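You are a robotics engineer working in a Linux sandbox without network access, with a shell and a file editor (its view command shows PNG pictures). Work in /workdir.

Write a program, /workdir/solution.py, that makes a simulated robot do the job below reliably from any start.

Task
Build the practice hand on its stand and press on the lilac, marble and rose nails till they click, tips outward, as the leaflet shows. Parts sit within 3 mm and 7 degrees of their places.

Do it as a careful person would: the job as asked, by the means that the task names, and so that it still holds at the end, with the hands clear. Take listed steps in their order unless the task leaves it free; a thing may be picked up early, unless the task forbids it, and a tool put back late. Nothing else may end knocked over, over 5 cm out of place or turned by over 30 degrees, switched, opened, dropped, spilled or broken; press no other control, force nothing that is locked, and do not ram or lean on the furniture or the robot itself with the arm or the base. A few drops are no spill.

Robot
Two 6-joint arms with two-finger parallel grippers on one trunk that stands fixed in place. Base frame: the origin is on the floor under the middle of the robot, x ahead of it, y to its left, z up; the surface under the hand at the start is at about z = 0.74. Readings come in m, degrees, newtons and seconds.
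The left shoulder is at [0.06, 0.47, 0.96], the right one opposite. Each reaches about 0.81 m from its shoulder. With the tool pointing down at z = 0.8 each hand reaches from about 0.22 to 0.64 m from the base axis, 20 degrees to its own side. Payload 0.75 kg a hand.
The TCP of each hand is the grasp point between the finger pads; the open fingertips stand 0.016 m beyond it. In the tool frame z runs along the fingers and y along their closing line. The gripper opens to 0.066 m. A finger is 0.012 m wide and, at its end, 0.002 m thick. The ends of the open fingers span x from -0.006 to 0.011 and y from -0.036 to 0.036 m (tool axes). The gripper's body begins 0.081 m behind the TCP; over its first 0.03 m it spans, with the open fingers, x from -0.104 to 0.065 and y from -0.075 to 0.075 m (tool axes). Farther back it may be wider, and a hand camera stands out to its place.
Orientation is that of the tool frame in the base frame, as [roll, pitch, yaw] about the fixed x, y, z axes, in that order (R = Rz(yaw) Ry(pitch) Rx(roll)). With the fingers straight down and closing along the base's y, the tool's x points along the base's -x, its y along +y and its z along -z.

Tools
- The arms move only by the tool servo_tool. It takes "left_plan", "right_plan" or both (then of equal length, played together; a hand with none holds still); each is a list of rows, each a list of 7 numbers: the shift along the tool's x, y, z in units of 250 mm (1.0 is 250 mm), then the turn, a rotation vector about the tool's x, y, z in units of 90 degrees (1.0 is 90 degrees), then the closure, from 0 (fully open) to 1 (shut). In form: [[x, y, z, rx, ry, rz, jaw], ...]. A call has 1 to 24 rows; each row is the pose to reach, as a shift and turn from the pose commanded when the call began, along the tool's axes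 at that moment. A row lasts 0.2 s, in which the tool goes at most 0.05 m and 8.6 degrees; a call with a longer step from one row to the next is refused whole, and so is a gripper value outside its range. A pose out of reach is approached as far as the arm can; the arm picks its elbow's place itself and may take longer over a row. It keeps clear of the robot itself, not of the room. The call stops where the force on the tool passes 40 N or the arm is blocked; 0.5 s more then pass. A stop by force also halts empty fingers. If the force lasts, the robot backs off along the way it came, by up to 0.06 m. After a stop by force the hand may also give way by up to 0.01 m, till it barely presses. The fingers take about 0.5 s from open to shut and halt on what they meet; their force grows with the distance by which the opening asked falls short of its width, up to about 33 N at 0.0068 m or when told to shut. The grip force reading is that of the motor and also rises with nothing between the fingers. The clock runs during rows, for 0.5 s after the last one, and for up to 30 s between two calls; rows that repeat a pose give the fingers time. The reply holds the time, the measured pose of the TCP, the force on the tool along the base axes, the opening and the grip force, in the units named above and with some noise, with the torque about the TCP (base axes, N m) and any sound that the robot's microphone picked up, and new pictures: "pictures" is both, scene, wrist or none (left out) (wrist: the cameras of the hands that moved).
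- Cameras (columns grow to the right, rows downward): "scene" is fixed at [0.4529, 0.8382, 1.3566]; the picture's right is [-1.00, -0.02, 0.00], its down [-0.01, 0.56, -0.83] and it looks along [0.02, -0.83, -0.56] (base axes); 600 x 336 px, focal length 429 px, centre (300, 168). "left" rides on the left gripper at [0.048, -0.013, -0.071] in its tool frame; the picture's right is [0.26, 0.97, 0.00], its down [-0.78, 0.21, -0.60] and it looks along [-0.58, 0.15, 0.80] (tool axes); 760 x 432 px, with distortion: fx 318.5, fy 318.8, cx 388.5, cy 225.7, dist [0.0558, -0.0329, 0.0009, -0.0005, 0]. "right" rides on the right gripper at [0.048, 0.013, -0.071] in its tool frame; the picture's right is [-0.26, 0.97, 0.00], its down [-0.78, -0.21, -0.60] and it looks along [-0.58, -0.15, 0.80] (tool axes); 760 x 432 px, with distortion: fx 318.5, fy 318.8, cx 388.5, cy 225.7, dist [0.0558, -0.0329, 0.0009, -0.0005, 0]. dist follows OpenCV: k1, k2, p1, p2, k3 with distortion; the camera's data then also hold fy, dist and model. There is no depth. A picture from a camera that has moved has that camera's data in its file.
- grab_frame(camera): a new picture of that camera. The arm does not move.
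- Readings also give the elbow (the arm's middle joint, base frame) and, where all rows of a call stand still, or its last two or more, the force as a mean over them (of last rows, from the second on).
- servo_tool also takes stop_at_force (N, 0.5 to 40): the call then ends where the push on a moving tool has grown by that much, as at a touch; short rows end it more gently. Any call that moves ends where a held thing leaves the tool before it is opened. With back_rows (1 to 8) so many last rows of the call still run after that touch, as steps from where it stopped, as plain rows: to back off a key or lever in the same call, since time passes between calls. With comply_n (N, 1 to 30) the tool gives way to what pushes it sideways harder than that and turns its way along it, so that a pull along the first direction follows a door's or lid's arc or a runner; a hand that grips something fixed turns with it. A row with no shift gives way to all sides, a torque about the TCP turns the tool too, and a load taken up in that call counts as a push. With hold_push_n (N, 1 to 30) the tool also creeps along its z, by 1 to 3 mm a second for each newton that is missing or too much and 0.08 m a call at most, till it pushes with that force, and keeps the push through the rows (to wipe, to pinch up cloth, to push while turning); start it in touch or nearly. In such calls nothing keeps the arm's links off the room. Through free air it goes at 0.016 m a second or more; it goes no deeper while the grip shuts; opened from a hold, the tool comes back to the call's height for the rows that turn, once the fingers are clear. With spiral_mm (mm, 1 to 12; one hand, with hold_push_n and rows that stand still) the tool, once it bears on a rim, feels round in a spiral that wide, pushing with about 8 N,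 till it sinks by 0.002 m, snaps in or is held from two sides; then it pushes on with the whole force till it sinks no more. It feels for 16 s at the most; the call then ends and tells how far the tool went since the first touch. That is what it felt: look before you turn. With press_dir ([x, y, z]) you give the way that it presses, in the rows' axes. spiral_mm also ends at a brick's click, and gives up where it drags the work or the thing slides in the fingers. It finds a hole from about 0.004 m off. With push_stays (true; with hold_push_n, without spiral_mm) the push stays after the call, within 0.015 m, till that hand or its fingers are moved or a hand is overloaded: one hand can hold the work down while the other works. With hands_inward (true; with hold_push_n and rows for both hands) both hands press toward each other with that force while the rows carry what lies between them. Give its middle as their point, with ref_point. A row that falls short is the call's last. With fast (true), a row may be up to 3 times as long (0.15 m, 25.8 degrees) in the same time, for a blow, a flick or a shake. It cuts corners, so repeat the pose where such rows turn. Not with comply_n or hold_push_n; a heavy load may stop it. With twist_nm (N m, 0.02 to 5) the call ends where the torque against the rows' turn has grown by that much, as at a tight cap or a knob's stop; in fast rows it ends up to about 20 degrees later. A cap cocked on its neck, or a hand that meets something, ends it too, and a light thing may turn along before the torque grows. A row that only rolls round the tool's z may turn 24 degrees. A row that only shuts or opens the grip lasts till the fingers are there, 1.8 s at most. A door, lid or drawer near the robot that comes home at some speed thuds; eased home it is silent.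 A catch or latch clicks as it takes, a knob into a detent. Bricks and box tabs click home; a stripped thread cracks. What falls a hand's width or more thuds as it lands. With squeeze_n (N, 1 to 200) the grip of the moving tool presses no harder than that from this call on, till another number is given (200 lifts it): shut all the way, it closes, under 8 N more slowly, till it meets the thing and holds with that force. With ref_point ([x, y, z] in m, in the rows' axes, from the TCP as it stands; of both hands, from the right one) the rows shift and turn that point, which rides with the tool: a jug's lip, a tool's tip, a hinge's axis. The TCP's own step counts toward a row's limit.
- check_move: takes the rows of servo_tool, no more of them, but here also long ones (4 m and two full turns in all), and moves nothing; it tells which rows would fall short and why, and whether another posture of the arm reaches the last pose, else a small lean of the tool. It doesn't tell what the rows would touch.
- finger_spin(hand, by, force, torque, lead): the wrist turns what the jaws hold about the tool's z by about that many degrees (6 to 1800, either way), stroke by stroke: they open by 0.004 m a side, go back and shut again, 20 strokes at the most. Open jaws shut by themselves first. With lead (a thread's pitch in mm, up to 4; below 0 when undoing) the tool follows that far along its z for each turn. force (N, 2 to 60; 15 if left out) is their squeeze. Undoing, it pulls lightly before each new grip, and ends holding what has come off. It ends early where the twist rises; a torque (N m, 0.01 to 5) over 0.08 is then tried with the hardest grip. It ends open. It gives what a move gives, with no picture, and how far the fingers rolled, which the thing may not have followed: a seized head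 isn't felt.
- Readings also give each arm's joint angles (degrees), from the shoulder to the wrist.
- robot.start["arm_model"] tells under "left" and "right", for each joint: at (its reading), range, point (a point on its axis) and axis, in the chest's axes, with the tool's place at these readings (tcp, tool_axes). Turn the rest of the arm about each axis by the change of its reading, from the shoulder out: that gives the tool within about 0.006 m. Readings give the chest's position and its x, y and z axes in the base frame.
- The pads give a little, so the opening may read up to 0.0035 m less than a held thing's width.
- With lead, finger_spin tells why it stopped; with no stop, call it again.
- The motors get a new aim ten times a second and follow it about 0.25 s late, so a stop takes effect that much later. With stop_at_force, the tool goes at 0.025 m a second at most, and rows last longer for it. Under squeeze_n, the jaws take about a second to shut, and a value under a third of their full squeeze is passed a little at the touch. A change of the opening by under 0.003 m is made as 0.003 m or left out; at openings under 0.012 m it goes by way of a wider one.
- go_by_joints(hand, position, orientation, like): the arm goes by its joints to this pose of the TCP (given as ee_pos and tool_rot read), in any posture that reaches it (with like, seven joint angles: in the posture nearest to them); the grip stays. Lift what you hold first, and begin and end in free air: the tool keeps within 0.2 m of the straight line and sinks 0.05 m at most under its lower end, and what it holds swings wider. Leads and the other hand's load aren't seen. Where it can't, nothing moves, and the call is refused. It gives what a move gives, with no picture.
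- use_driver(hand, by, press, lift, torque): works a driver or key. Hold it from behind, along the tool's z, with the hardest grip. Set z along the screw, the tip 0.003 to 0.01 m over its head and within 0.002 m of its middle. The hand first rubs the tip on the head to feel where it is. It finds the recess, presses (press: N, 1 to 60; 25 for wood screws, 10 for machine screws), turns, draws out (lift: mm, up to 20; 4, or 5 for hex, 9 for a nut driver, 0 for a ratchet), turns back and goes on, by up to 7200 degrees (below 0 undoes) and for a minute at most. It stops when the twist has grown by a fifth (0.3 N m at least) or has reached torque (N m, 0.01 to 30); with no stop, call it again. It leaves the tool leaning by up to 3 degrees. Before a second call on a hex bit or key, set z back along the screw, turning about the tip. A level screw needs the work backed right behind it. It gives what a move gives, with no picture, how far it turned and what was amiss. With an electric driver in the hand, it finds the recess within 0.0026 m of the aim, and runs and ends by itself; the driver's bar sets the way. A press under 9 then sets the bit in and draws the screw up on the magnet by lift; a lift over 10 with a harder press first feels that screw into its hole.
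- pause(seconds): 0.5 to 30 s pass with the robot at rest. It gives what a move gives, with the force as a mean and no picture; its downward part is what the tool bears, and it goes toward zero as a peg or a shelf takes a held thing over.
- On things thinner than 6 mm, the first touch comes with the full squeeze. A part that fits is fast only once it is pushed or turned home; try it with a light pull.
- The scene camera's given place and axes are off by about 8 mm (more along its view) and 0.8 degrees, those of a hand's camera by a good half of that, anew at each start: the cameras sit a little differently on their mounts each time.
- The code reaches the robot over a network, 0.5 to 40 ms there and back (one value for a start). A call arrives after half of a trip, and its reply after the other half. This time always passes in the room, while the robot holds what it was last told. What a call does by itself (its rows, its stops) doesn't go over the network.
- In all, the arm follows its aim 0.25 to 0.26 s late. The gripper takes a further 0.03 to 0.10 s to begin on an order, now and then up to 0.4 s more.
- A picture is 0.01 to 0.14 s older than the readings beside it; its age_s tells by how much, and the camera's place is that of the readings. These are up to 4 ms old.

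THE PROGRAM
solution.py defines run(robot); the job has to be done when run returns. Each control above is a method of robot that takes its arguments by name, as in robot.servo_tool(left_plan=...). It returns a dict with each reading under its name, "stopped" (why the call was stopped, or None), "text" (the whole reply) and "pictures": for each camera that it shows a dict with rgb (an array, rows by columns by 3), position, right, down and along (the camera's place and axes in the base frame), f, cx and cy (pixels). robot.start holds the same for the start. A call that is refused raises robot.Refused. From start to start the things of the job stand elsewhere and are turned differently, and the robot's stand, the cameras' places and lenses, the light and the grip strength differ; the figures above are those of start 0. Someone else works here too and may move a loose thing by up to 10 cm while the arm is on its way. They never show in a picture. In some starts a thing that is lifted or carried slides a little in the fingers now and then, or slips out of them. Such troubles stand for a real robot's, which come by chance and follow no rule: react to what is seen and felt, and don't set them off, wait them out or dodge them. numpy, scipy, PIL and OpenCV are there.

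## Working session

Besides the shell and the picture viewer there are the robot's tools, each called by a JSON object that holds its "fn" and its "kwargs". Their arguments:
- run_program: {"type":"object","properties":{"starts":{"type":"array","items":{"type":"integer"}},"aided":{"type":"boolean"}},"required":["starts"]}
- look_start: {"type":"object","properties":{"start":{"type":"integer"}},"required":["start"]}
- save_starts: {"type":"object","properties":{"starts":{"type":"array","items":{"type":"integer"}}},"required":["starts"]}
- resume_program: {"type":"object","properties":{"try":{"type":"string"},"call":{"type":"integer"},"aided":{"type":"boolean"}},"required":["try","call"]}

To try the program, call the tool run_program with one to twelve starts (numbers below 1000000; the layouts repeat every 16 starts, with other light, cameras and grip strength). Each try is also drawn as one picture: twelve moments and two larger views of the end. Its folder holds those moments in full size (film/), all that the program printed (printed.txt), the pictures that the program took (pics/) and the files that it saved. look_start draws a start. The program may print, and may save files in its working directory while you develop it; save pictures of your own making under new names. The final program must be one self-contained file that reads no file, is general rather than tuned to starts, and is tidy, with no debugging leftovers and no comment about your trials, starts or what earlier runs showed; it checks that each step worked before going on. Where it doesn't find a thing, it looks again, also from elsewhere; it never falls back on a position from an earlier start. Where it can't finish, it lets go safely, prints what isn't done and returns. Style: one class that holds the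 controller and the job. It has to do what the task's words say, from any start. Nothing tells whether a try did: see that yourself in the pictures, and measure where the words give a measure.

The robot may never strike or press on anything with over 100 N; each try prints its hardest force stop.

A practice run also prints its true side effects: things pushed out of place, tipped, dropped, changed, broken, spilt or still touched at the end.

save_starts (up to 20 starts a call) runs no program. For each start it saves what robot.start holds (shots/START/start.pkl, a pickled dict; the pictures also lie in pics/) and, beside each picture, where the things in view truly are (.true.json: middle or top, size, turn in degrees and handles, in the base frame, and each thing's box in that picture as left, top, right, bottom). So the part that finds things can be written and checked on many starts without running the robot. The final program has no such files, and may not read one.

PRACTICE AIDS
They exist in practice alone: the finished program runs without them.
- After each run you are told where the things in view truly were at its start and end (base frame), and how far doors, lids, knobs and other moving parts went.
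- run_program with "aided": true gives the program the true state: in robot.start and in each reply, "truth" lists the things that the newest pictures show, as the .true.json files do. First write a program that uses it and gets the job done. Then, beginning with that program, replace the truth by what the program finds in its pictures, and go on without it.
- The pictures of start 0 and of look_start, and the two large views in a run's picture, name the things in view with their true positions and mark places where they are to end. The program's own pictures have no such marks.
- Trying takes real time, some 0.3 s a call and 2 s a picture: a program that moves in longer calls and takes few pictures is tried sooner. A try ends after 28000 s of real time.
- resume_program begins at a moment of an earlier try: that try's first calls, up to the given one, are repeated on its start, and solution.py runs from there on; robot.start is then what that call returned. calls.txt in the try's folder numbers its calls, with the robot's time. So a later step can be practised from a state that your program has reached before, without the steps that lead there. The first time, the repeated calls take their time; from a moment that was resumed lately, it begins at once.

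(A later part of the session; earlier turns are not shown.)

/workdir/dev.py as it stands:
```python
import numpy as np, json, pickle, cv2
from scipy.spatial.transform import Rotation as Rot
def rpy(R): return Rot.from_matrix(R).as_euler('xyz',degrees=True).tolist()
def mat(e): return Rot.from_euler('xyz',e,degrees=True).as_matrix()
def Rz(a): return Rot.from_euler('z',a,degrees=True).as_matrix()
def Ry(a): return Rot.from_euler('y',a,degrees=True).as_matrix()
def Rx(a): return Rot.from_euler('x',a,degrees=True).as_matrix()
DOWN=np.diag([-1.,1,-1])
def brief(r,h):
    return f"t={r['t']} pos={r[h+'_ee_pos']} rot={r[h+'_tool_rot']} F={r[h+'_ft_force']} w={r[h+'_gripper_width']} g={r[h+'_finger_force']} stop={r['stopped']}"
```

```bash
cd /workdir && ls runs runs/002_start3 runs/002_start3/* && head -c 2500 runs/002_start3/printed.txt; cat runs/002_start3/calls.txt | head -30; grep -E "^\[|refused|left_ee|left_tool" runs/002_start3/printed.txt | cut -c1-200
```

```text
runs/002_start3/calls.txt
runs/002_start3/film.png
runs/002_start3/printed.txt
runs/002_start3/solution.py

runs:
002_start3

runs/002_start3:
calls.txt
film
film.png
pics
printed.txt
solution.py

runs/002_start3/film:
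00_0s.png
01_0s.png
02_6s.png
03_6s.png
04_6s.png
05_6s.png
06_11s.png
07_11s.png
08_11s.png
09_11s.png
10_15s.png
11_15s.png

runs/002_start3/pics:
000_left.json
000_left.png
000_right.json
000_right.png
000_scene.json
000_scene.png
002_right.json
002_right.png
004_left.json
004_left.png
006_left.json
006_left.png
009_left.json
009_left.png
011_left.json
011_left.png
015_left.json
015_left.png
017_left.json
017_left.png
020_left.json
020_left.png
022_left.json
022_left.png
024_right.json
024_right.png
026_right.json
026_right.png
/workdir/runs/002_start3 ['.link', 'solution.py', 'printed.txt', 'pics'] solution.py
True ['Refused', '__class__', '__delattr__', '__dict__', '__dir__', '__doc__', '__eq__', '__firstlineno__', '__format__', '__ge__', '__getattr__', '__getattribute__', '__getstate__', '__gt__', '__hash__', '__init__', '__init_subclass__', '__le__', '__lt__', '__module__', '__ne__', '__new__', '__reduce__', '__reduce_ex__', '__repr__', '__setattr__', '__sizeof__', '__static_attributes__', '__str__', '__subclasshook__', '__weakref__', '_answer', '_n', 'start']
[{'name': 'hand stand', 'centre': [0.476, 0.068, 0.759], 'size': [0.18, 0.2, 0.038], 'yaw': -87.0, 'tilt': 0, 'foot_top_z': [0.74, 0.778]}, {'name': 'purple cradle bar', 'centre': [0.286, 0.204, 0.754], 'size': [0.136, 0.038, 0.02], 'yaw': 105.0, 'tilt': 12, 'foot_top_z': [0.74, 0.768]}, {'name': 'practice palm', 'centre': [0.493, 0.277, 0.758], 'size': [0.098, 0.132, 0.025], 'yaw': -16.0, 'tilt': 0, 'foot_top_z': [0.746, 0.771]}, {'name': 'long practice finger', 'centre': [0.432, -0.09, 0.754], 'size': [0.017, 0.101, 0.016], 'yaw': -90.0, 'tilt': 0, 'foot_top_z': [0.746, 0.762]}, {'name': 'practice thumb', 'centre': [0.446, -0.13, 0.755], 'size': [0.02, 0.073, 0.018], 'yaw': -90.0, 'tilt': 0, 'foot_top_z':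 [0.746, 0.764]}, {'name': 'medium practice finger', 'centre': [0.437, -0.17, 0.754], 'size': [0.017, 0.091, 0.016], 'yaw': -90.0, 'tilt': 0, 'foot_top_z': [0.746, 0.762]}, {'name': 'short practice finger', 'centre': [0.449, -0.211, 0.754], 'size': [0.015, 0.075, 0.016], 'yaw': 77.0, 'tilt': 0, 'foot_top_z': [0.746, 0.762]}, {'name': 'medium practice finger', 'centre': [0.433, -0.299, 0.749], 'size': [0.017, 0.091, 0.016], 'yaw': -53.0, 'tilt': 3, 'foot_top_z': [0.739, 0.759]}, {'name': 'marble nail', 'centre': [0.322, -0.09, 0.76], 'size': [0.015, 0.027, 0.005], 'yaw': -90.0, 'tilt': 0, 'foot_top_z': [0.758, 0.763]}, {'name': 'lilac nail', 'centre': [0.322, -0.13, 0.76], 'size': [0.015, 0.027, 0.005], 'yaw': -90.0, 'tilt': 0, 'foot_top_z': [0.758, 0.763]}, {'name': 'rose nail', 'centre': [0.322, -0.17, 0.76], 'size': [0.015, 0.027, 0.005], 'yaw': -90.0, 'tilt': 0, 'foot_top_z': [0.758, 0.763]}, {'name': 'marble nail', 'centre': [0.322, -0.21, 0.76], 'size': [0.015, 0.027, 0.005], 'yaw': -90.0, 'tilt': 0, 'foot_top_z': [0.758, 0.763]}, {'name': 'lilac nail', 'centre': [0.322, -0.25, 0.76], 'size': [0.015, 0.027, 0.005], 'yaw': -90.0, 'tilt': 0, 'foot_top_z': [0.758, 0.763]}, {'name': 'finger board', 'centre': [0.395, 1 1.0 s go_by_joints
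2 1.1 s grab_frame
3 2.9 s go_by_joints
4 2.9 s grab_frame
5 4.0 s go_by_joints
6 4.0 s grab_frame
7 5.6 s go_by_joints
8 5.6 s grab_frame
9 6.6 s go_by_joints
10 6.7 s grab_frame
11 8.2 s go_by_joints
12 8.3 s grab_frame
13 9.4 s go_by_joints
14 9.4 s grab_frame
15 10.8 s go_by_joints
16 10.8 s grab_frame
17 12.0 s go_by_joints
18 12.1 s grab_frame
19 13.5 s go_by_joints
20 13.5 s grab_frame
21 14.6 s go_by_joints
22 14.7 s grab_frame
[{'name': 'hand stand', 'centre': [0.476, 0.068, 0.759], 'size': [0.18, 0.2, 0.038], 'yaw': -87.0, 'tilt': 0, 'foot_top_z': [0.74, 0.778]}, {'name': 'purple cradle bar', 'centre': [0.286, 0.204, 0.754
[0.35, -0.35, 1.0] [180.0, 0.0, 180.0] t: 1.0
left_ee_pos: [0.3439, 0.0835, 1.0223]
left_tool_rot: [179.3, -0.5, 179.9]
[0.56, 0.16, 1.0] [180.0, 45.00000000000003, 170.0] t: 2.9
left_ee_pos: [0.5596, 0.1588, 0.9734]
left_tool_rot: [178.4, 42.4, 169.2]
[0.55, 0.16, 0.9] [180.0, 45.00000000000003, 170.0] t: 4.0
left_ee_pos: [0.5499, 0.1617, 0.8976]
left_tool_rot: [179.8, 44.7, 170.4]
[0.56, 0.04, 1.0] [180.0, 45.00000000000003, 170.0] t: 5.6
left_ee_pos: [0.5594, 0.0418, 0.989]
left_tool_rot: [179.2, 44.3, 169.7]
[0.55, 0.04, 0.9] [180.0, 45.00000000000003, 170.0] t: 6.6
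left_ee_pos: [0.5502, 0.0419, 0.8954]
left_tool_rot: [179.6, 44.5, 170.3]
refused [0.56, -0.06, 1.0] it found no way there; nothing moved
refused [0.55, -0.06, 0.9] it found no way there; nothing moved
[0.45, 0.06, 0.87] [180.0, 0.0, 180.0] t: 8.2
left_ee_pos: [0.4475, 0.0617, 0.8614]
left_tool_rot: [179.3, -0.4, 180.0]
[0.4, 0.06, 0.83] [180.0, 0.0, 180.0] t: 9.4
left_ee_pos: [0.3966, 0.0662, 0.8041]
left_tool_rot: [177.7, -1.8, 179.9]
[0.45, 0.28, 0.85] [180.0, 0.0, 180.0] t: 10.8
left_ee_pos: [0.4454, 0.2808, 0.8328]
left_tool_rot: [178.9, -2.2, -179.9]
[0.28, 0.22, 0.83] [180.0, 0.0, 180.0] t: 12.0
left_ee_pos: [0.2783, 0.2235, 0.8193]
left_tool_rot: [178.6, -1.3, 180.0]
[0.4, -0.17, 0.85] [180.0, 0.0, 180.0] t: 13.5
left_ee_pos: [0.2776, 0.2236, 0.8193]
left_tool_rot: [178.6, -1.3, 180.0]
[0.3, -0.17, 0.81] [180.0, 0.0, 180.0] t: 14.6
left_ee_pos: [0.2774, 0.2236, 0.8193]
left_tool_rot: [178.6, -1.3, 180.0]
```

View /workdir/runs/002_start3/film.png

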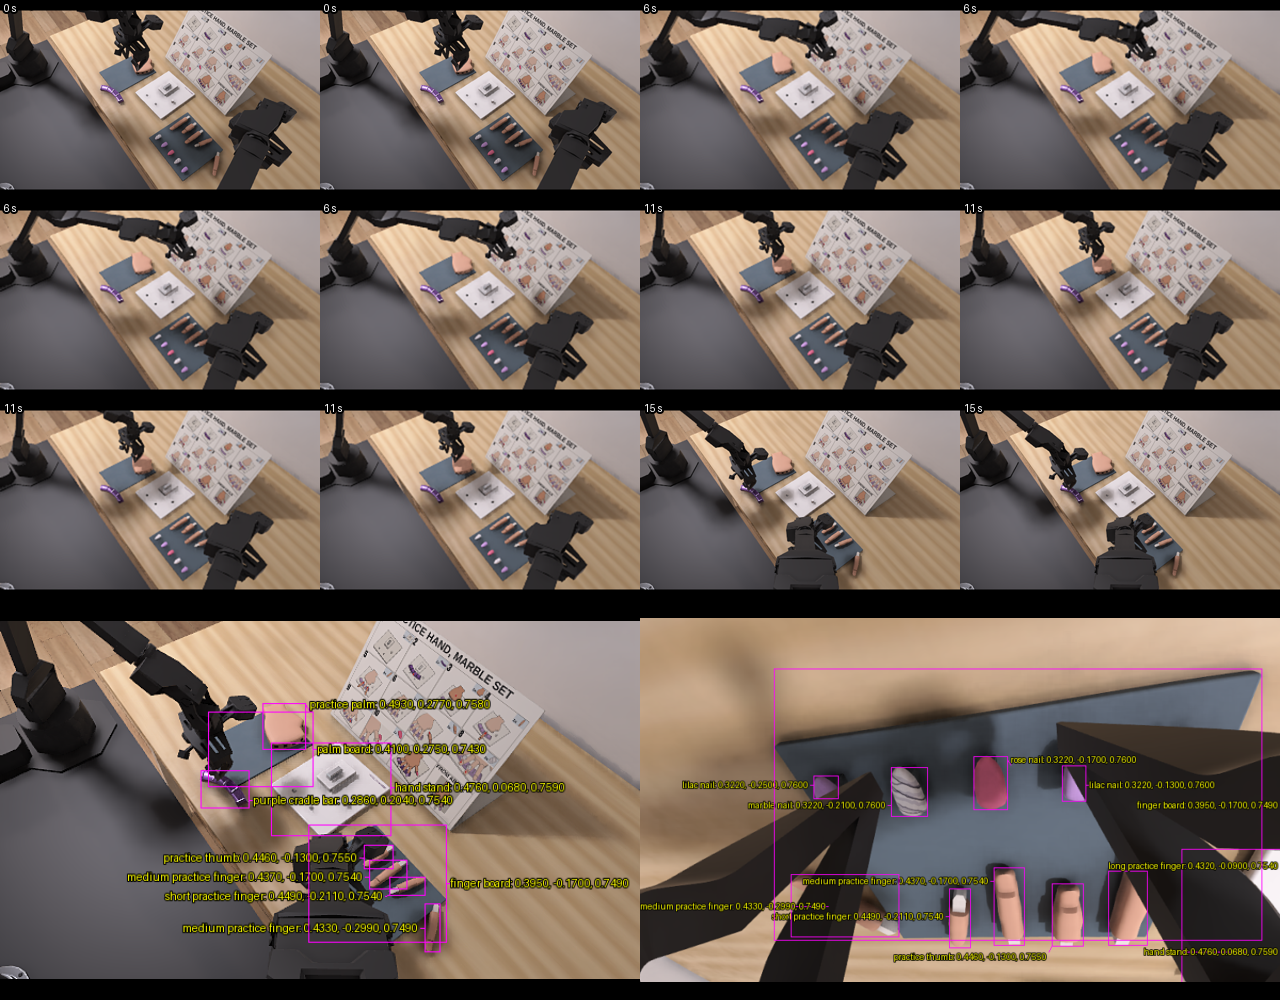

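```bash
cd /workdir && cat > up.py <<'EOF'
import sys,cv2,numpy as np
# usage: up.py out scale rot180 files...
out,sc,rot=sys.argv[1],float(sys.argv[2]),int(sys.argv[3])
ims=[]
for f in sys.argv[4:]:
    box=None
    if '@' in f:
        f,b=f.split('@'); box=[int(v) for v in b.split(',')]
    im=cv2.imread(f)
    if box: im=im[box[1]:box[3],box[0]:box[2]]
    if rot: im=im[::-1,::-1]
    ims.append(cv2.resize(im,None,fx=sc,fy=sc,interpolation=cv2.INTER_CUBIC))
W=max(i.shape[1] for i in ims);H=max(i.shape[0] for i in ims)
ims=[cv2.copyMakeBorder(i,0,H-i.shape[0],0,W-i.shape[1],0) for i in ims]
n=max(1,1600//W); n=min(n,len(ims))
while len(ims)%n: ims.append(np.zeros_like(ims[0]))
cv2.imwrite(out,np.vstack([np.hstack(ims[i:i+n]) for i in range(0,len(ims),n)]))
EOF
P=runs/002_start3/pics; python3 up.py v/a.png 2 1 $P/004_left.png $P/006_left.png;  python3 up.py v/b.png 2 1 $P/009_left.png $P/011_left.png; python3 up.py v/c.png 1 1 $P/015_left.png $P/017_left.png $P/020_left.png $P/022_left.png $P/024_right.png $P/026_right.png
```

```text
(no output)
```

View /workdir/v/a.png

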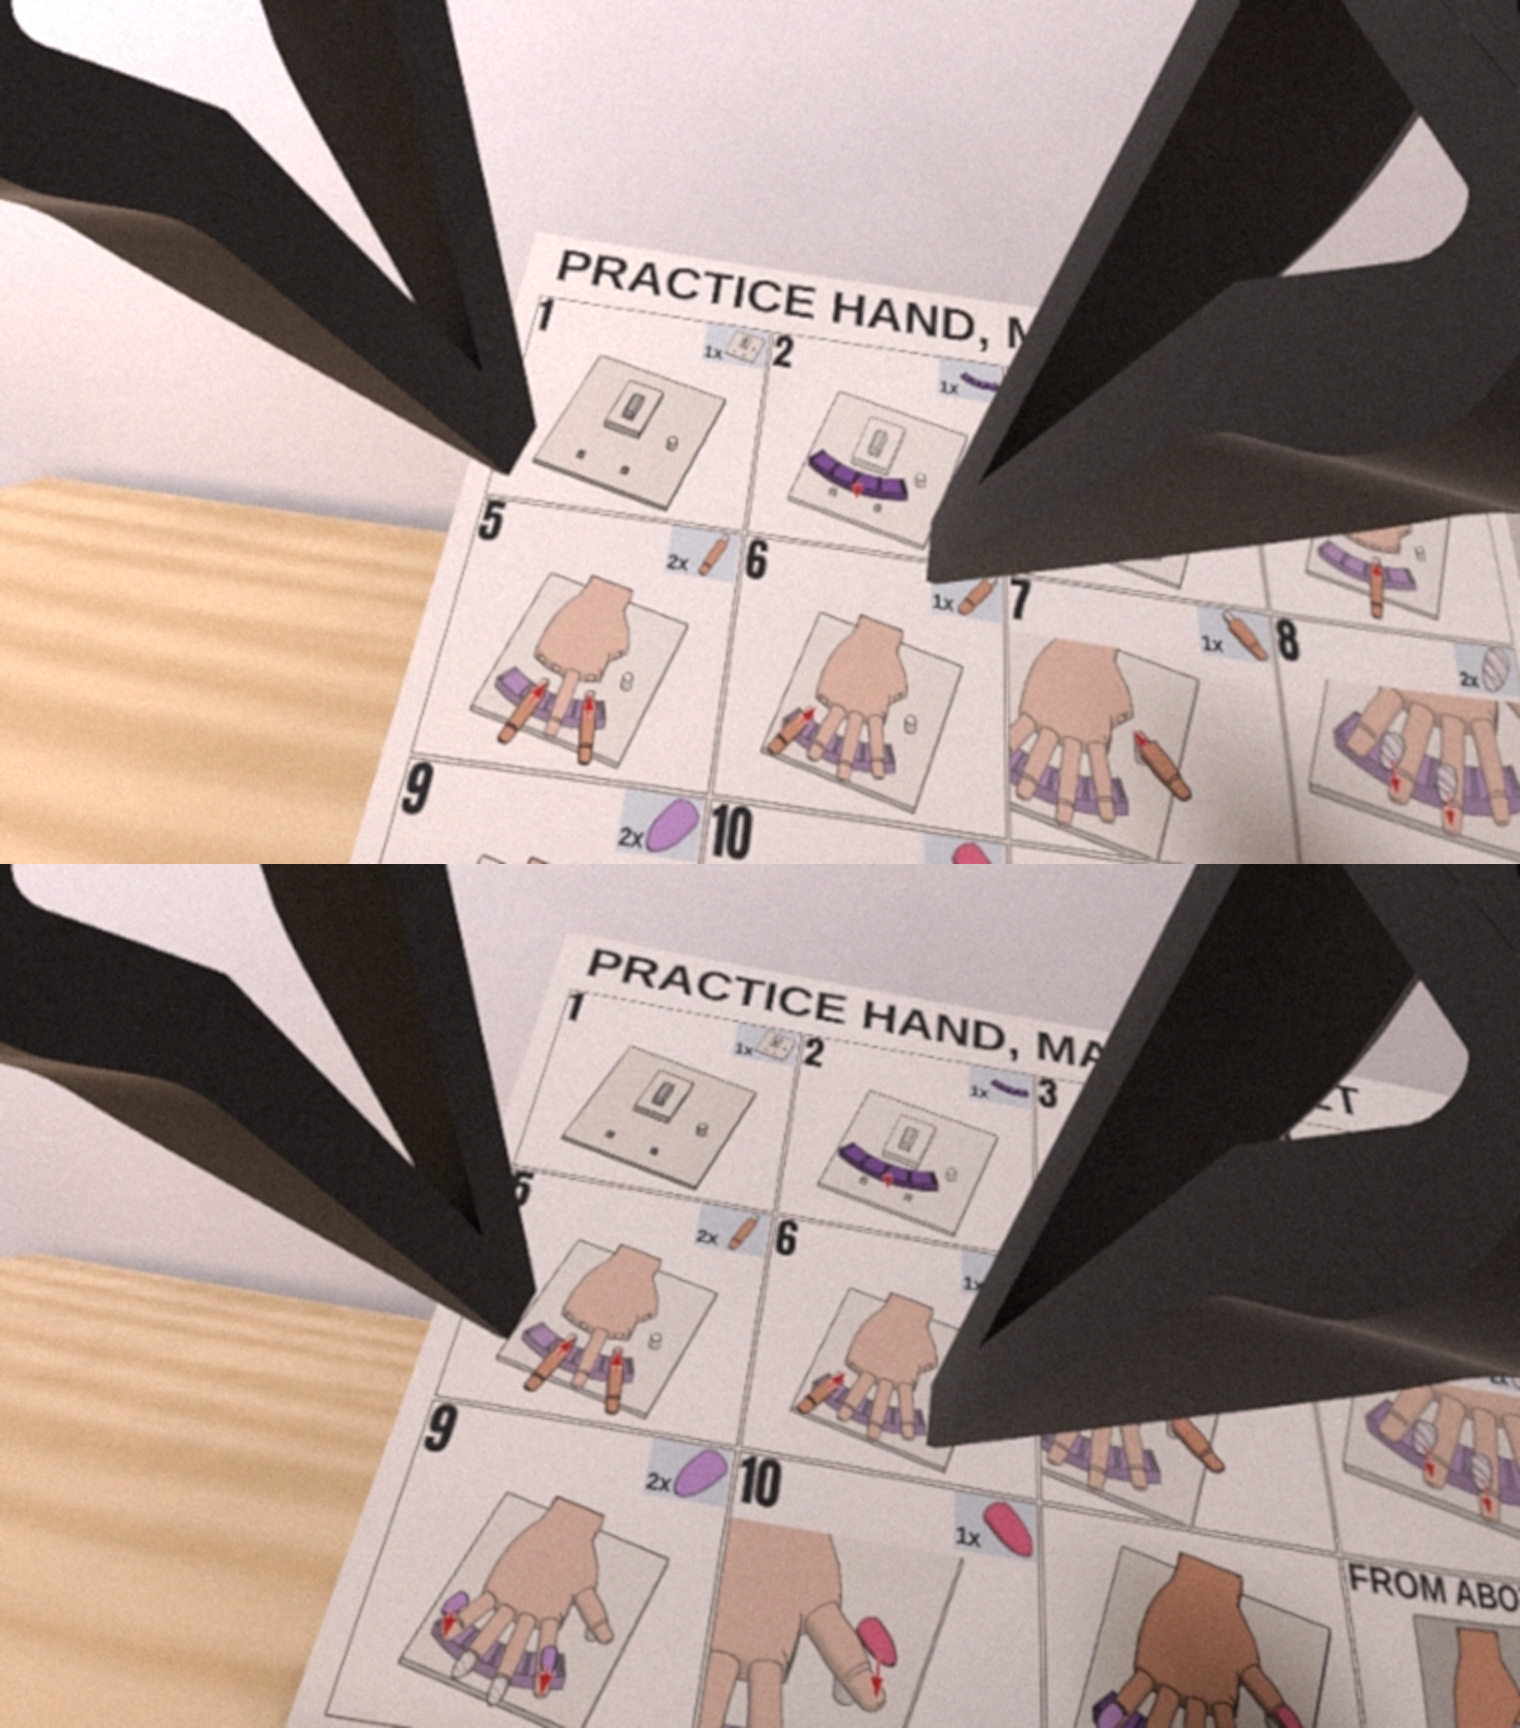

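View /workdir/v/b.png

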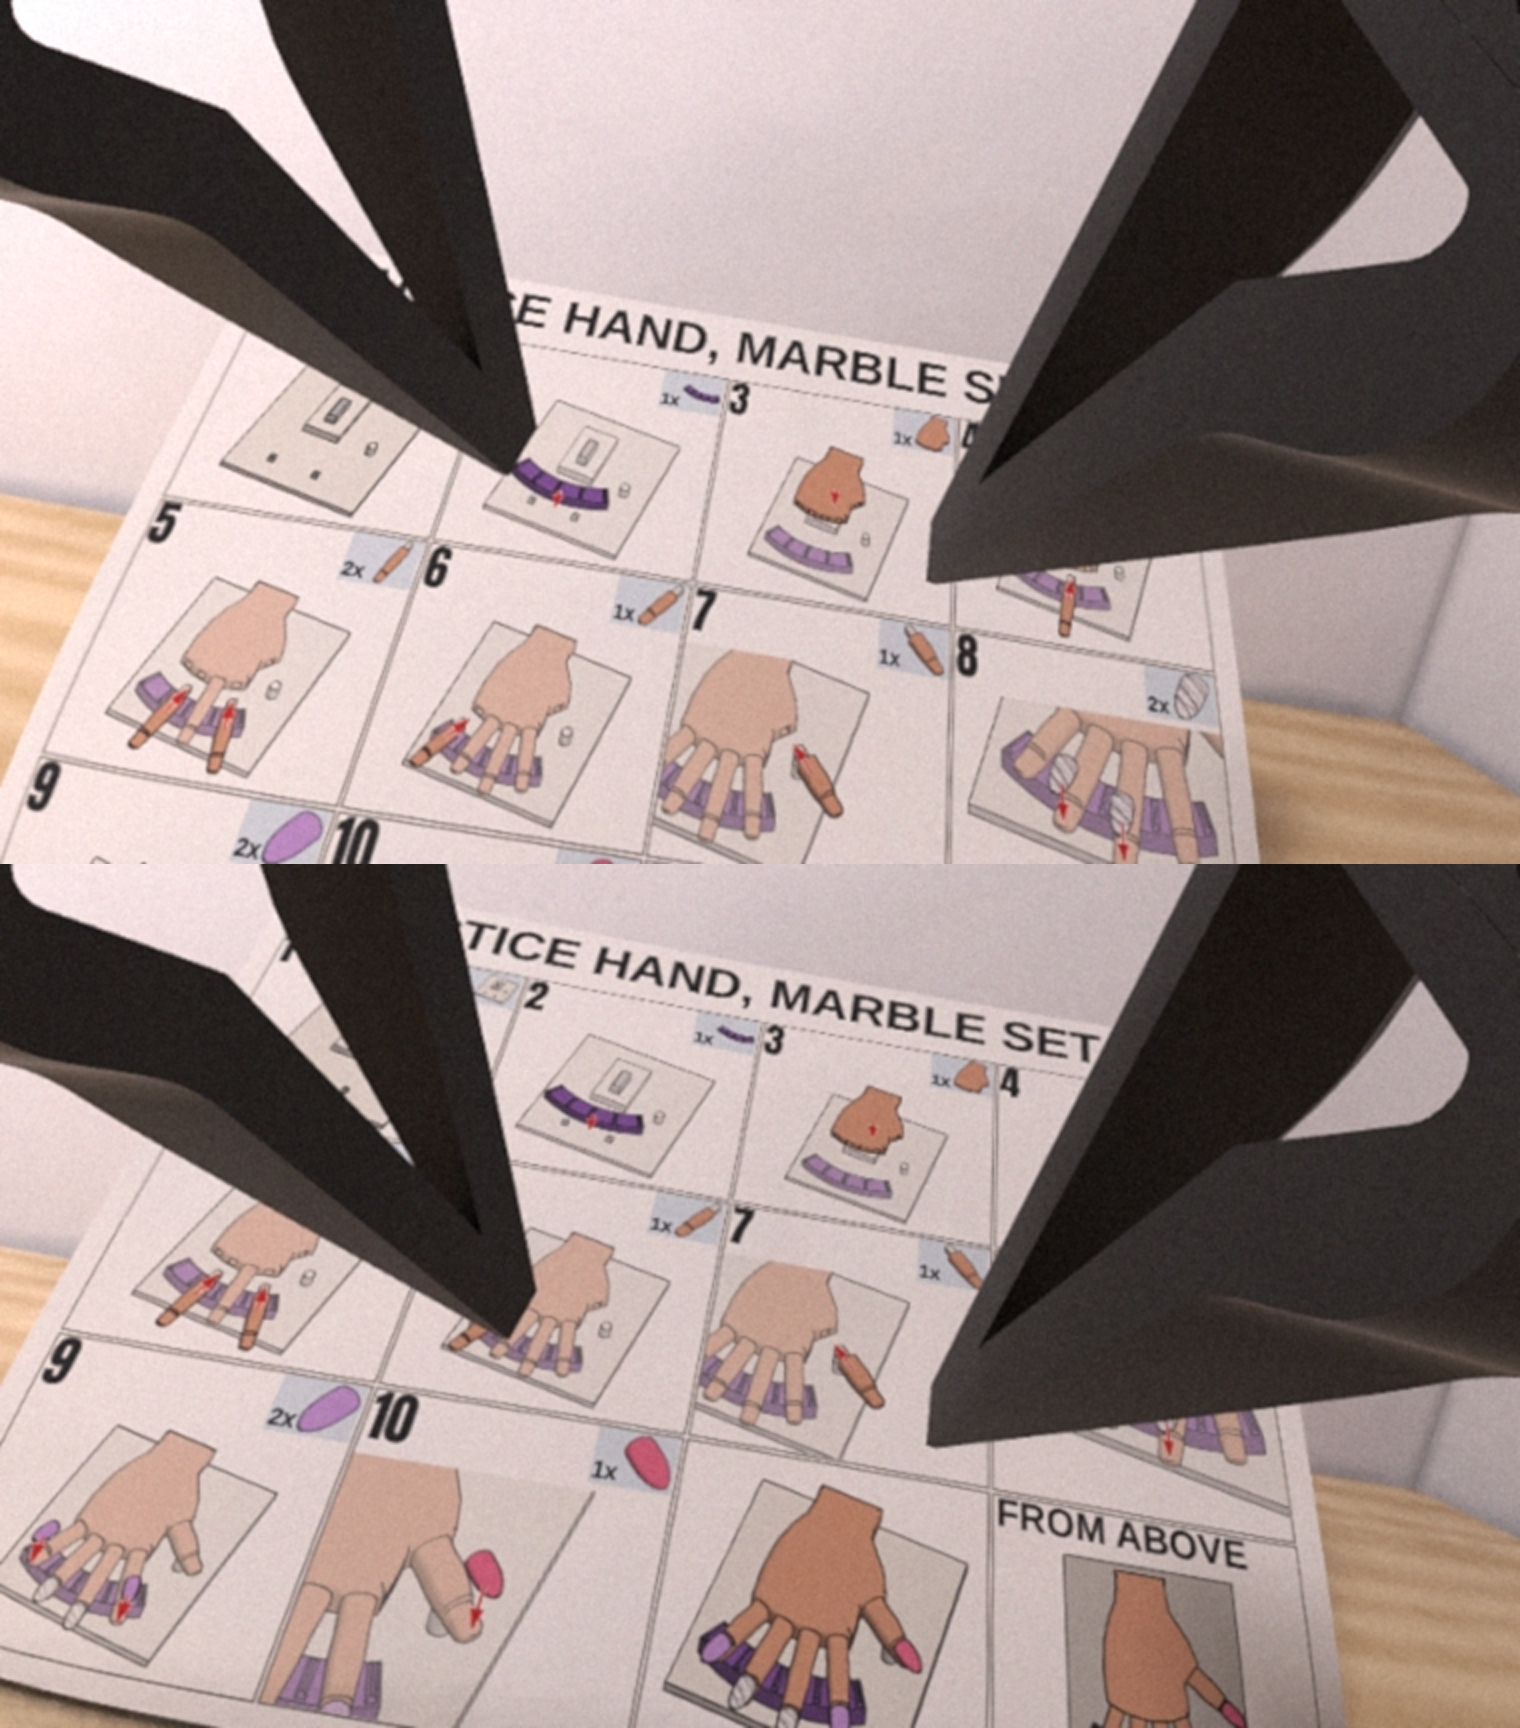

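View /workdir/v/c.png

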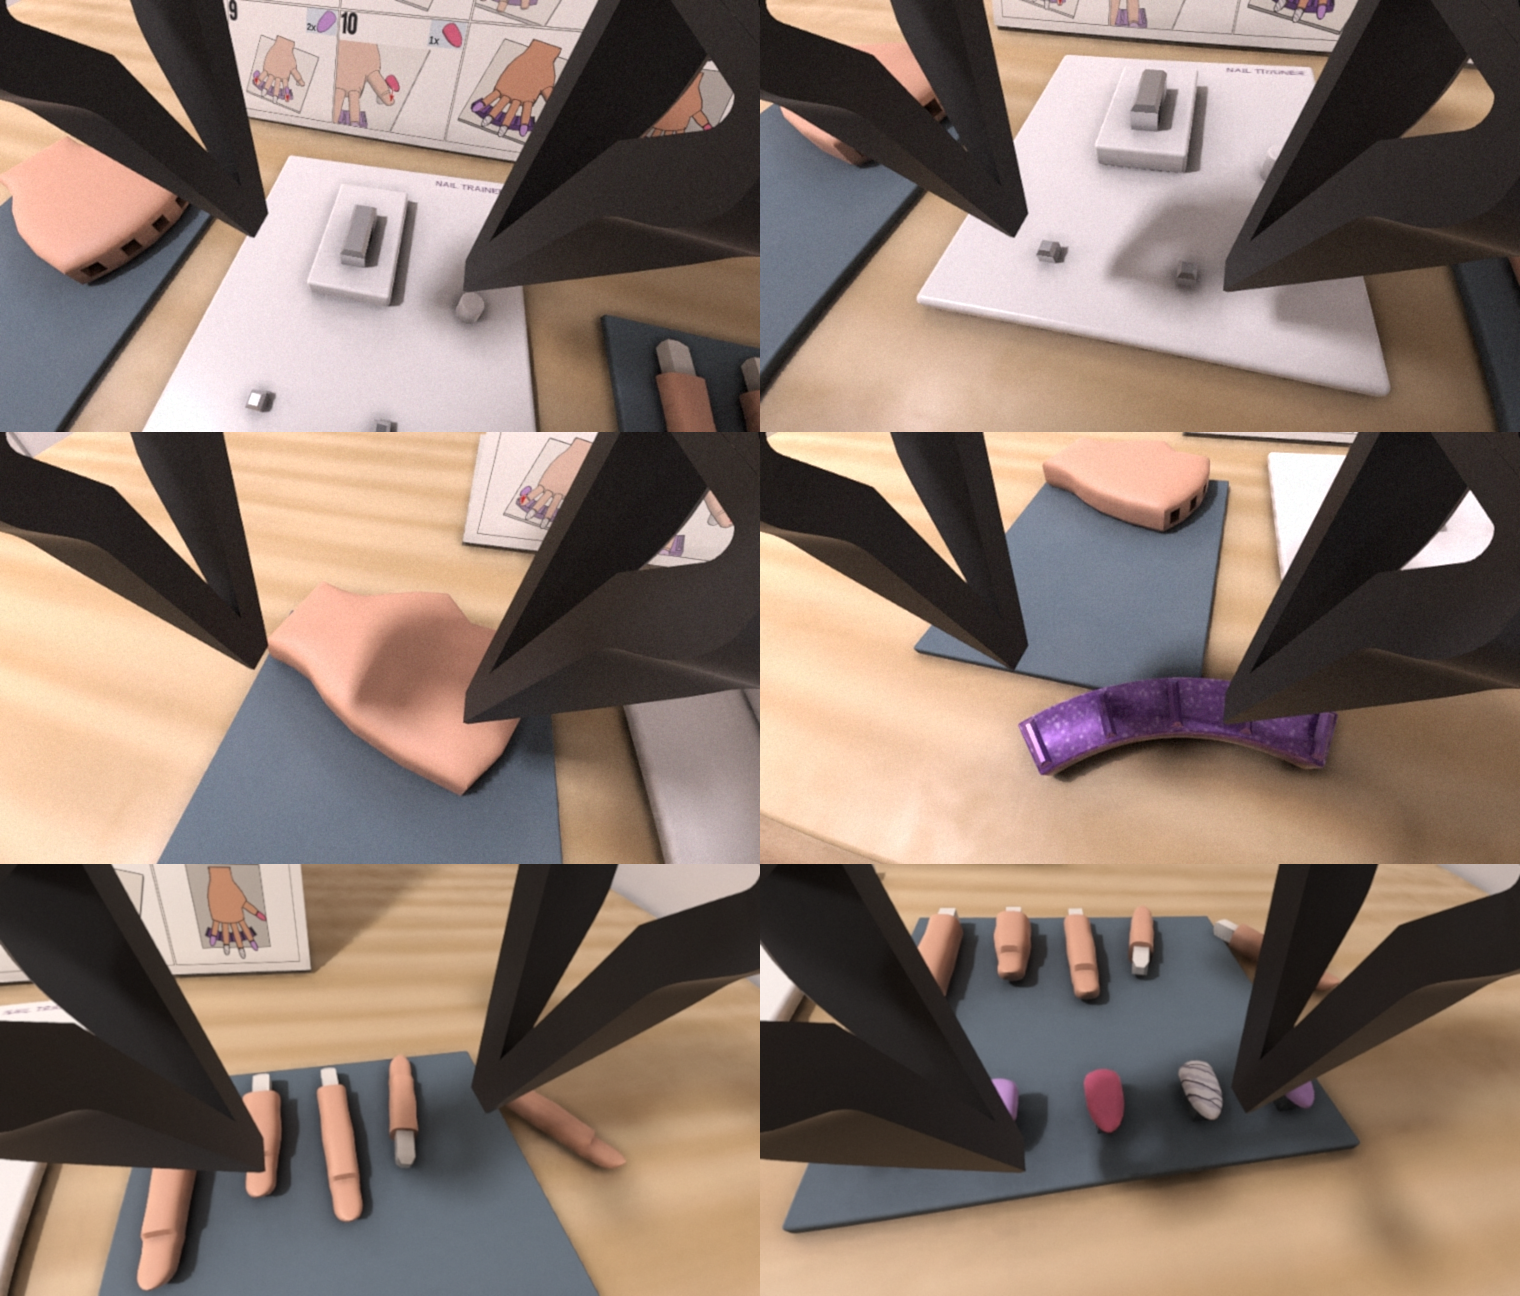

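{"fn": "look_start", "kwargs": {"start": 12}}

```text
t: 0.0
left_ee_pos: [0.3526, 0.0308, 1.0141]
left_tool_rot: [179.3, -0.5, 179.9]
left_ft_force: [0.6, -1.2, 0.9]
left_torque: [0.06, 0.03, 0.02]
left_gripper_width: 0.066
left_finger_force: 0.1
left_joint angles: [56.3, 39.4, 0.0, 39.0, 0.1, 102.4, 56.2]
left_elbow: [0.191, 0.2731, 1.154]
right_ee_pos: [0.323, -0.2655, 1.08]
right_tool_rot: [-179.8, -0.4, -179.9]
right_ft_force: [-0.4, -0.4, 0.7]
right_torque: [-0.01, -0.01, -0.01]
right_gripper_width: 0.066
right_finger_force: 0.1
right_joint angles: [37.8, -4.6, 0.0, 91.6, 0.1, 93.5, 37.7]
right_elbow: [0.088, -0.448, 1.2641]
chest position: [-0.0001, -0.0001, 0.9599]
chest axes: [[1.0, 0.0, 0.0], [0.0, 1.0, 0.0], [0.0, 0.0, 1.0]]
pictures: runs/003_start12/pics/000_scene.png, runs/003_start12/pics/000_right.png, runs/003_start12/pics/000_left.png
```

```bash
cd /workdir && python3 up.py v/a.png 2 0 runs/003_start12/pics/000_scene.png; python3 -c "
import json
for i in range(16):
    T={}
    for c in ['scene','left','right']:
        for t in json.load(open(f'shots/{i}/pics/000_{c}.true.json'))['things']:
            T[(t['name'],tuple(t['centre']))]=t
    print(i,[(k[0][:10],t['tilt'],t['foot_top_z']) for k,t in T.items() if t['tilt']!=0], set(k for t in T.values() for k in t)-{'name','centre','size','yaw','tilt','foot_top_z','box'})
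"
```

```text
0 [] set()
1 [('purple cra', 5, [0.739, 0.771])] set()
2 [('purple cra', 8, [0.738, 0.768]), ('long pract', 90, [0.74, 0.757])] set()
3 [('purple cra', 12, [0.74, 0.768]), ('medium pra', 3, [0.739, 0.759])] set()
4 [('purple cra', 5, [0.739, 0.769]), ('medium pra', 2, [0.739, 0.759])] set()
5 [] set()
6 [('purple cra', 6, [0.739, 0.77])] set()
7 [('practice t', 14, [0.736, 0.773]), ('medium pra', 6, [0.738, 0.762])] set()
8 [('medium pra', 9, [0.738, 0.765])] set()
9 [] set()
10 [('purple cra', 8, [0.74, 0.768])] set()
11 [('medium pra', 11, [0.737, 0.766])] set()
12 [] set()
13 [('purple cra', 5, [0.74, 0.771])] set()
14 [('purple cra', 4, [0.74, 0.769])] set()
15 [] set()
```

View /workdir/v/a.png

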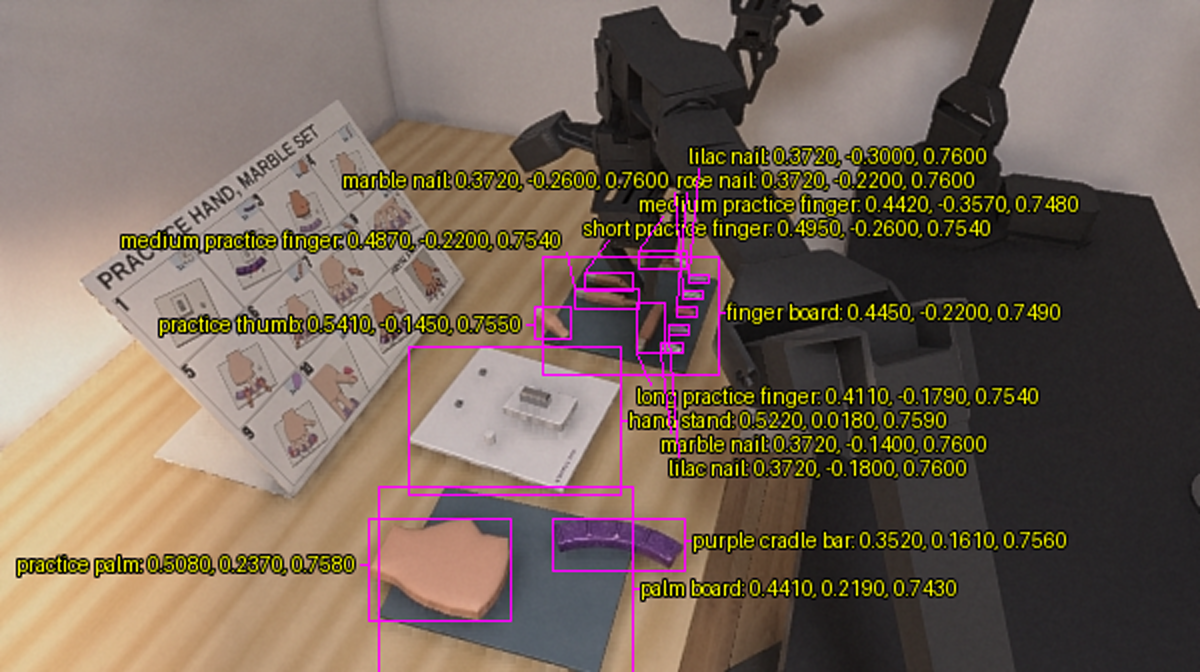

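```bash
cd /workdir && cat >> dev.py <<'EOF'
class Rec:
    """Wraps the robot and records all calls."""
    def __init__(s,robot):
        s.r=robot; s.start=robot.start; s.Refused=robot.Refused; s.log=[('start',{},robot.start)]
    def __getattr__(s,n):
        f=getattr(s.r,n)
        def g(**k):
            r=f(**k); s.log.append((n,k,r)); return r
        return g
    def save(s,fn='log.pkl'):
        pickle.dump(s.log,open(fn,'wb'))
EOF
cat > solution.py <<'EOF'
import sys; sys.path.insert(0,'/workdir')
from dev import *
def run(robot):
    rb=Rec(robot)
    h='left'
    r=rb.go_by_joints(hand=h,position=[0.40,0.06,0.86],orientation=rpy(DOWN)); print(brief(r,h))
    for i in range(3):
        r=rb.pause(seconds=0.5); print(brief(r,h))
    for ax in range(6):
        for sg,n in ((1,8),(-1,16),(1,8)):
            for i in range(n):
                row=[0]*7; row[ax]=sg*(0.002/0.25 if ax<3 else 0.5/90)
                r=rb.servo_tool(left_plan=[row])
                print(ax,sg,r['left_ee_pos'],r['left_tool_rot'],r['left_ft_force'],r['left_joint angles'])
    print(r['text'])
    print(rb.check_move(left_plan=[[0,0,0.1,0,0,0,0]]))
    rb.save()
EOF
```

```text
(no output)
```

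{"fn": "run_program", "kwargs": {"starts": [3]}}

```text
start 3: the program ran to its end; ended at 145 s after 197 calls; force stops 0; side effects: none; picture: runs/004_start3/film.png
truly, at the start (base frame, m): hand stand middle [0.476, 0.068, 0.759], turned -87.0 degrees; purple cradle bar middle [0.286, 0.204, 0.754], turned 105.0 degrees; practice palm middle [0.493, 0.277, 0.758], turned -16.0 degrees; long practice finger middle [0.432, -0.09, 0.754], turned -90.0 degrees; practice thumb middle [0.446, -0.13, 0.755], turned -90.0 degrees; medium practice finger middle [0.437, -0.17, 0.754], turned -90.0 degrees; short practice finger middle [0.449, -0.211, 0.754], turned 77.0 degrees; medium practice finger middle [0.433, -0.299, 0.749], turned -53.0 degrees; marble nail middle [0.322, -0.09, 0.76], turned -90.0 degrees; lilac nail middle [0.322, -0.13, 0.76], turned -90.0 degrees; rose nail middle [0.322, -0.17, 0.76], turned -90.0 degrees; marble nail middle [0.322, -0.21, 0.76], turned -90.0 degrees; lilac nail middle [0.322, -0.25, 0.76], turned -90.0 degrees; finger board middle [0.395, -0.17, 0.749], turned -90.0 degrees; palm board middle [0.41, 0.275, 0.743], turned -90.0 degrees; leaflet middle [0.708, 0.04, 0.873], turned -91.0 degrees
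truly, at the end (base frame, m): hand stand middle [0.476, 0.068, 0.759], turned -87.0 degrees; purple cradle bar middle [0.286, 0.204, 0.754], turned 105.0 degrees; practice palm middle [0.493, 0.277, 0.758], turned -16.0 degrees; long practice finger middle [0.432, -0.09, 0.754], turned -90.0 degrees; practice thumb middle [0.446, -0.13, 0.755], turned -90.0 degrees; medium practice finger middle [0.437, -0.17, 0.754], turned -90.0 degrees; short practice finger middle [0.449, -0.211, 0.754], turned 77.0 degrees; medium practice finger middle [0.433, -0.299, 0.749], turned -53.0 degrees; marble nail middle [0.322, -0.09, 0.76], turned -90.0 degrees; lilac nail middle [0.322, -0.13, 0.76], turned -90.0 degrees; rose nail middle [0.322, -0.17, 0.76], turned -90.0 degrees; marble nail middle [0.322, -0.21, 0.76], turned -90.0 degrees; lilac nail middle [0.322, -0.25, 0.76], turned -90.0 degrees; palm board middle [0.41, 0.275, 0.743], turned -90.0 degrees; finger board middle [0.395, -0.17, 0.749], turned -90.0 degrees; leaflet middle [0.708, 0.04, 0.873], turned -91.0 degrees
6]
5 -1 [0.397, 0.063, 0.8474] [179.0, -0.9, -179.5] [-0.5, -0.6, 0.4] [50.3, 42.8, 0.0, 65.1, 0.1, 73.4, 50.8]
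5 -1 [0.3965, 0.0639, 0.8481] [178.7, -1.0, -178.9] [-4.5, 4.1, 0.1] [50.4, 42.8, 0.0, 65.0, 0.0, 73.8, 51.4]
5 -1 [0.3965, 0.0638, 0.8481] [178.7, -1.0, -178.1] [-4.2, 2.6, -0.8] [50.4, 42.8, 0.0, 65.0, 0.0, 73.8, 52.2]
5 -1 [0.3966, 0.0637, 0.8482] [178.7, -1.0, -177.9] [-3.5, 2.6, -0.3] [50.4, 42.8, 0.0, 65.0, 0.0, 73.8, 52.4]
5 -1 [0.3966, 0.0636, 0.8482] [178.8, -0.9, -177.2] [-2.7, 2.3, 0.8] [50.3, 42.8, 0.0, 64.9, 0.0, 73.8, 53.1]
5 -1 [0.3967, 0.0636, 0.8483] [178.8, -0.9, -177.0] [-2.2, 3.0, -0.5] [50.3, 42.9, 0.0, 64.9, 0.1, 73.8, 53.3]
5 -1 [0.3968, 0.0635, 0.8484] [178.8, -0.9, -176.3] [-3.2, 2.7, -0.5] [50.3, 42.9, 0.0, 64.9, 0.1, 73.8, 54.0]
5 1 [0.3968, 0.0634, 0.8484] [178.8, -0.9, -176.3] [-2.6, 2.0, -1.1] [50.3, 42.9, 0.0, 64.9, 0.1, 73.8, 54.0]
5 1 [0.3971, 0.0633, 0.8483] [178.8, -0.9, -176.7] [-2.7, 3.0, 0.4] [50.3, 42.9, 0.0, 64.9, 0.1, 73.8, 53.6]
5 1 [0.3972, 0.0633, 0.8483] [178.8, -0.9, -177.3] [-1.2, 2.7, 0.4] [50.3, 42.9, 0.0, 64.8, 0.1, 73.8, 53.0]
5 1 [0.3972, 0.0632, 0.8483] [178.9, -0.9, -177.8] [-2.6, 2.5, 0.7] [50.3, 42.9, 0.0, 64.8, 0.1, 73.8, 52.4]
5 1 [0.3973, 0.0632, 0.8484] [178.9, -0.9, -178.2] [-1.7, 2.0, 1.1] [50.3, 42.9, 0.0, 64.8, 0.1, 73.8, 52.0]
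5 1 [0.3974, 0.0631, 0.8484] [178.9, -0.9, -178.6] [-2.1, 1.8, 1.3] [50.3, 42.9, 0.0, 64.8, 0.1, 73.8, 51.6]
5 1 [0.3976, 0.0628, 0.8485] [179.0, -0.8, -179.3] [2.1, -3.5, 1.0] [50.3, 42.9, 0.0, 64.8, 0.1, 73.6, 51.0]
5 1 [0.3978, 0.0626, 0.8484] [179.1, -0.8, -179.8] [2.0, -2.6, 1.4] [50.3, 42.9, 0.0, 64.8, 0.1, 73.5, 50.5]
t: 145.3
left_ee_pos: [0.3978, 0.0626, 0.8484]
left_tool_rot: [179.1, -0.8, -179.8]
left_ft_force: [2.0, -2.6, 1.4]
left_torque: [0.21, 0.14, 0.02]
left_gripper_width: 0.0661
left_finger_force: 0.2
left_joint angles: [50.3, 42.9, 0.0, 64.8, 0.1, 73.5, 50.5]
left_elbow: [0.218, 0.279, 1.1388]
right_ee_pos: [0.4219, -0.3661, 0.989]
right_tool_rot: [179.8, -0.5, 180.0]
right_ft_force: [0.5, 0.1, -0.1]
right_torque: [-0.01, -0.02, 0.01]
right_gripper_width: 0.0661
right_finger_force: 0.0
right_joint angles: [15.8, 5.0, 0.0, 97.5, 0.4, 78.0, 15.7]
right_elbow: [0.1422, -0.447, 1.2541]
left joints allow a turn about the tool's z of: [220.0, -120.0]
chest position: [-0.0, -0.0002, 0.9598]
chest axes: [[1.0, 0.0, 0.0], [0.0, 1.0, 0.0], [0.0, 0.0, 1.0]]
{'stopped': None, 'text': 'every row is in reach', 'every row is in reach': '', 'pictures': {}}
```

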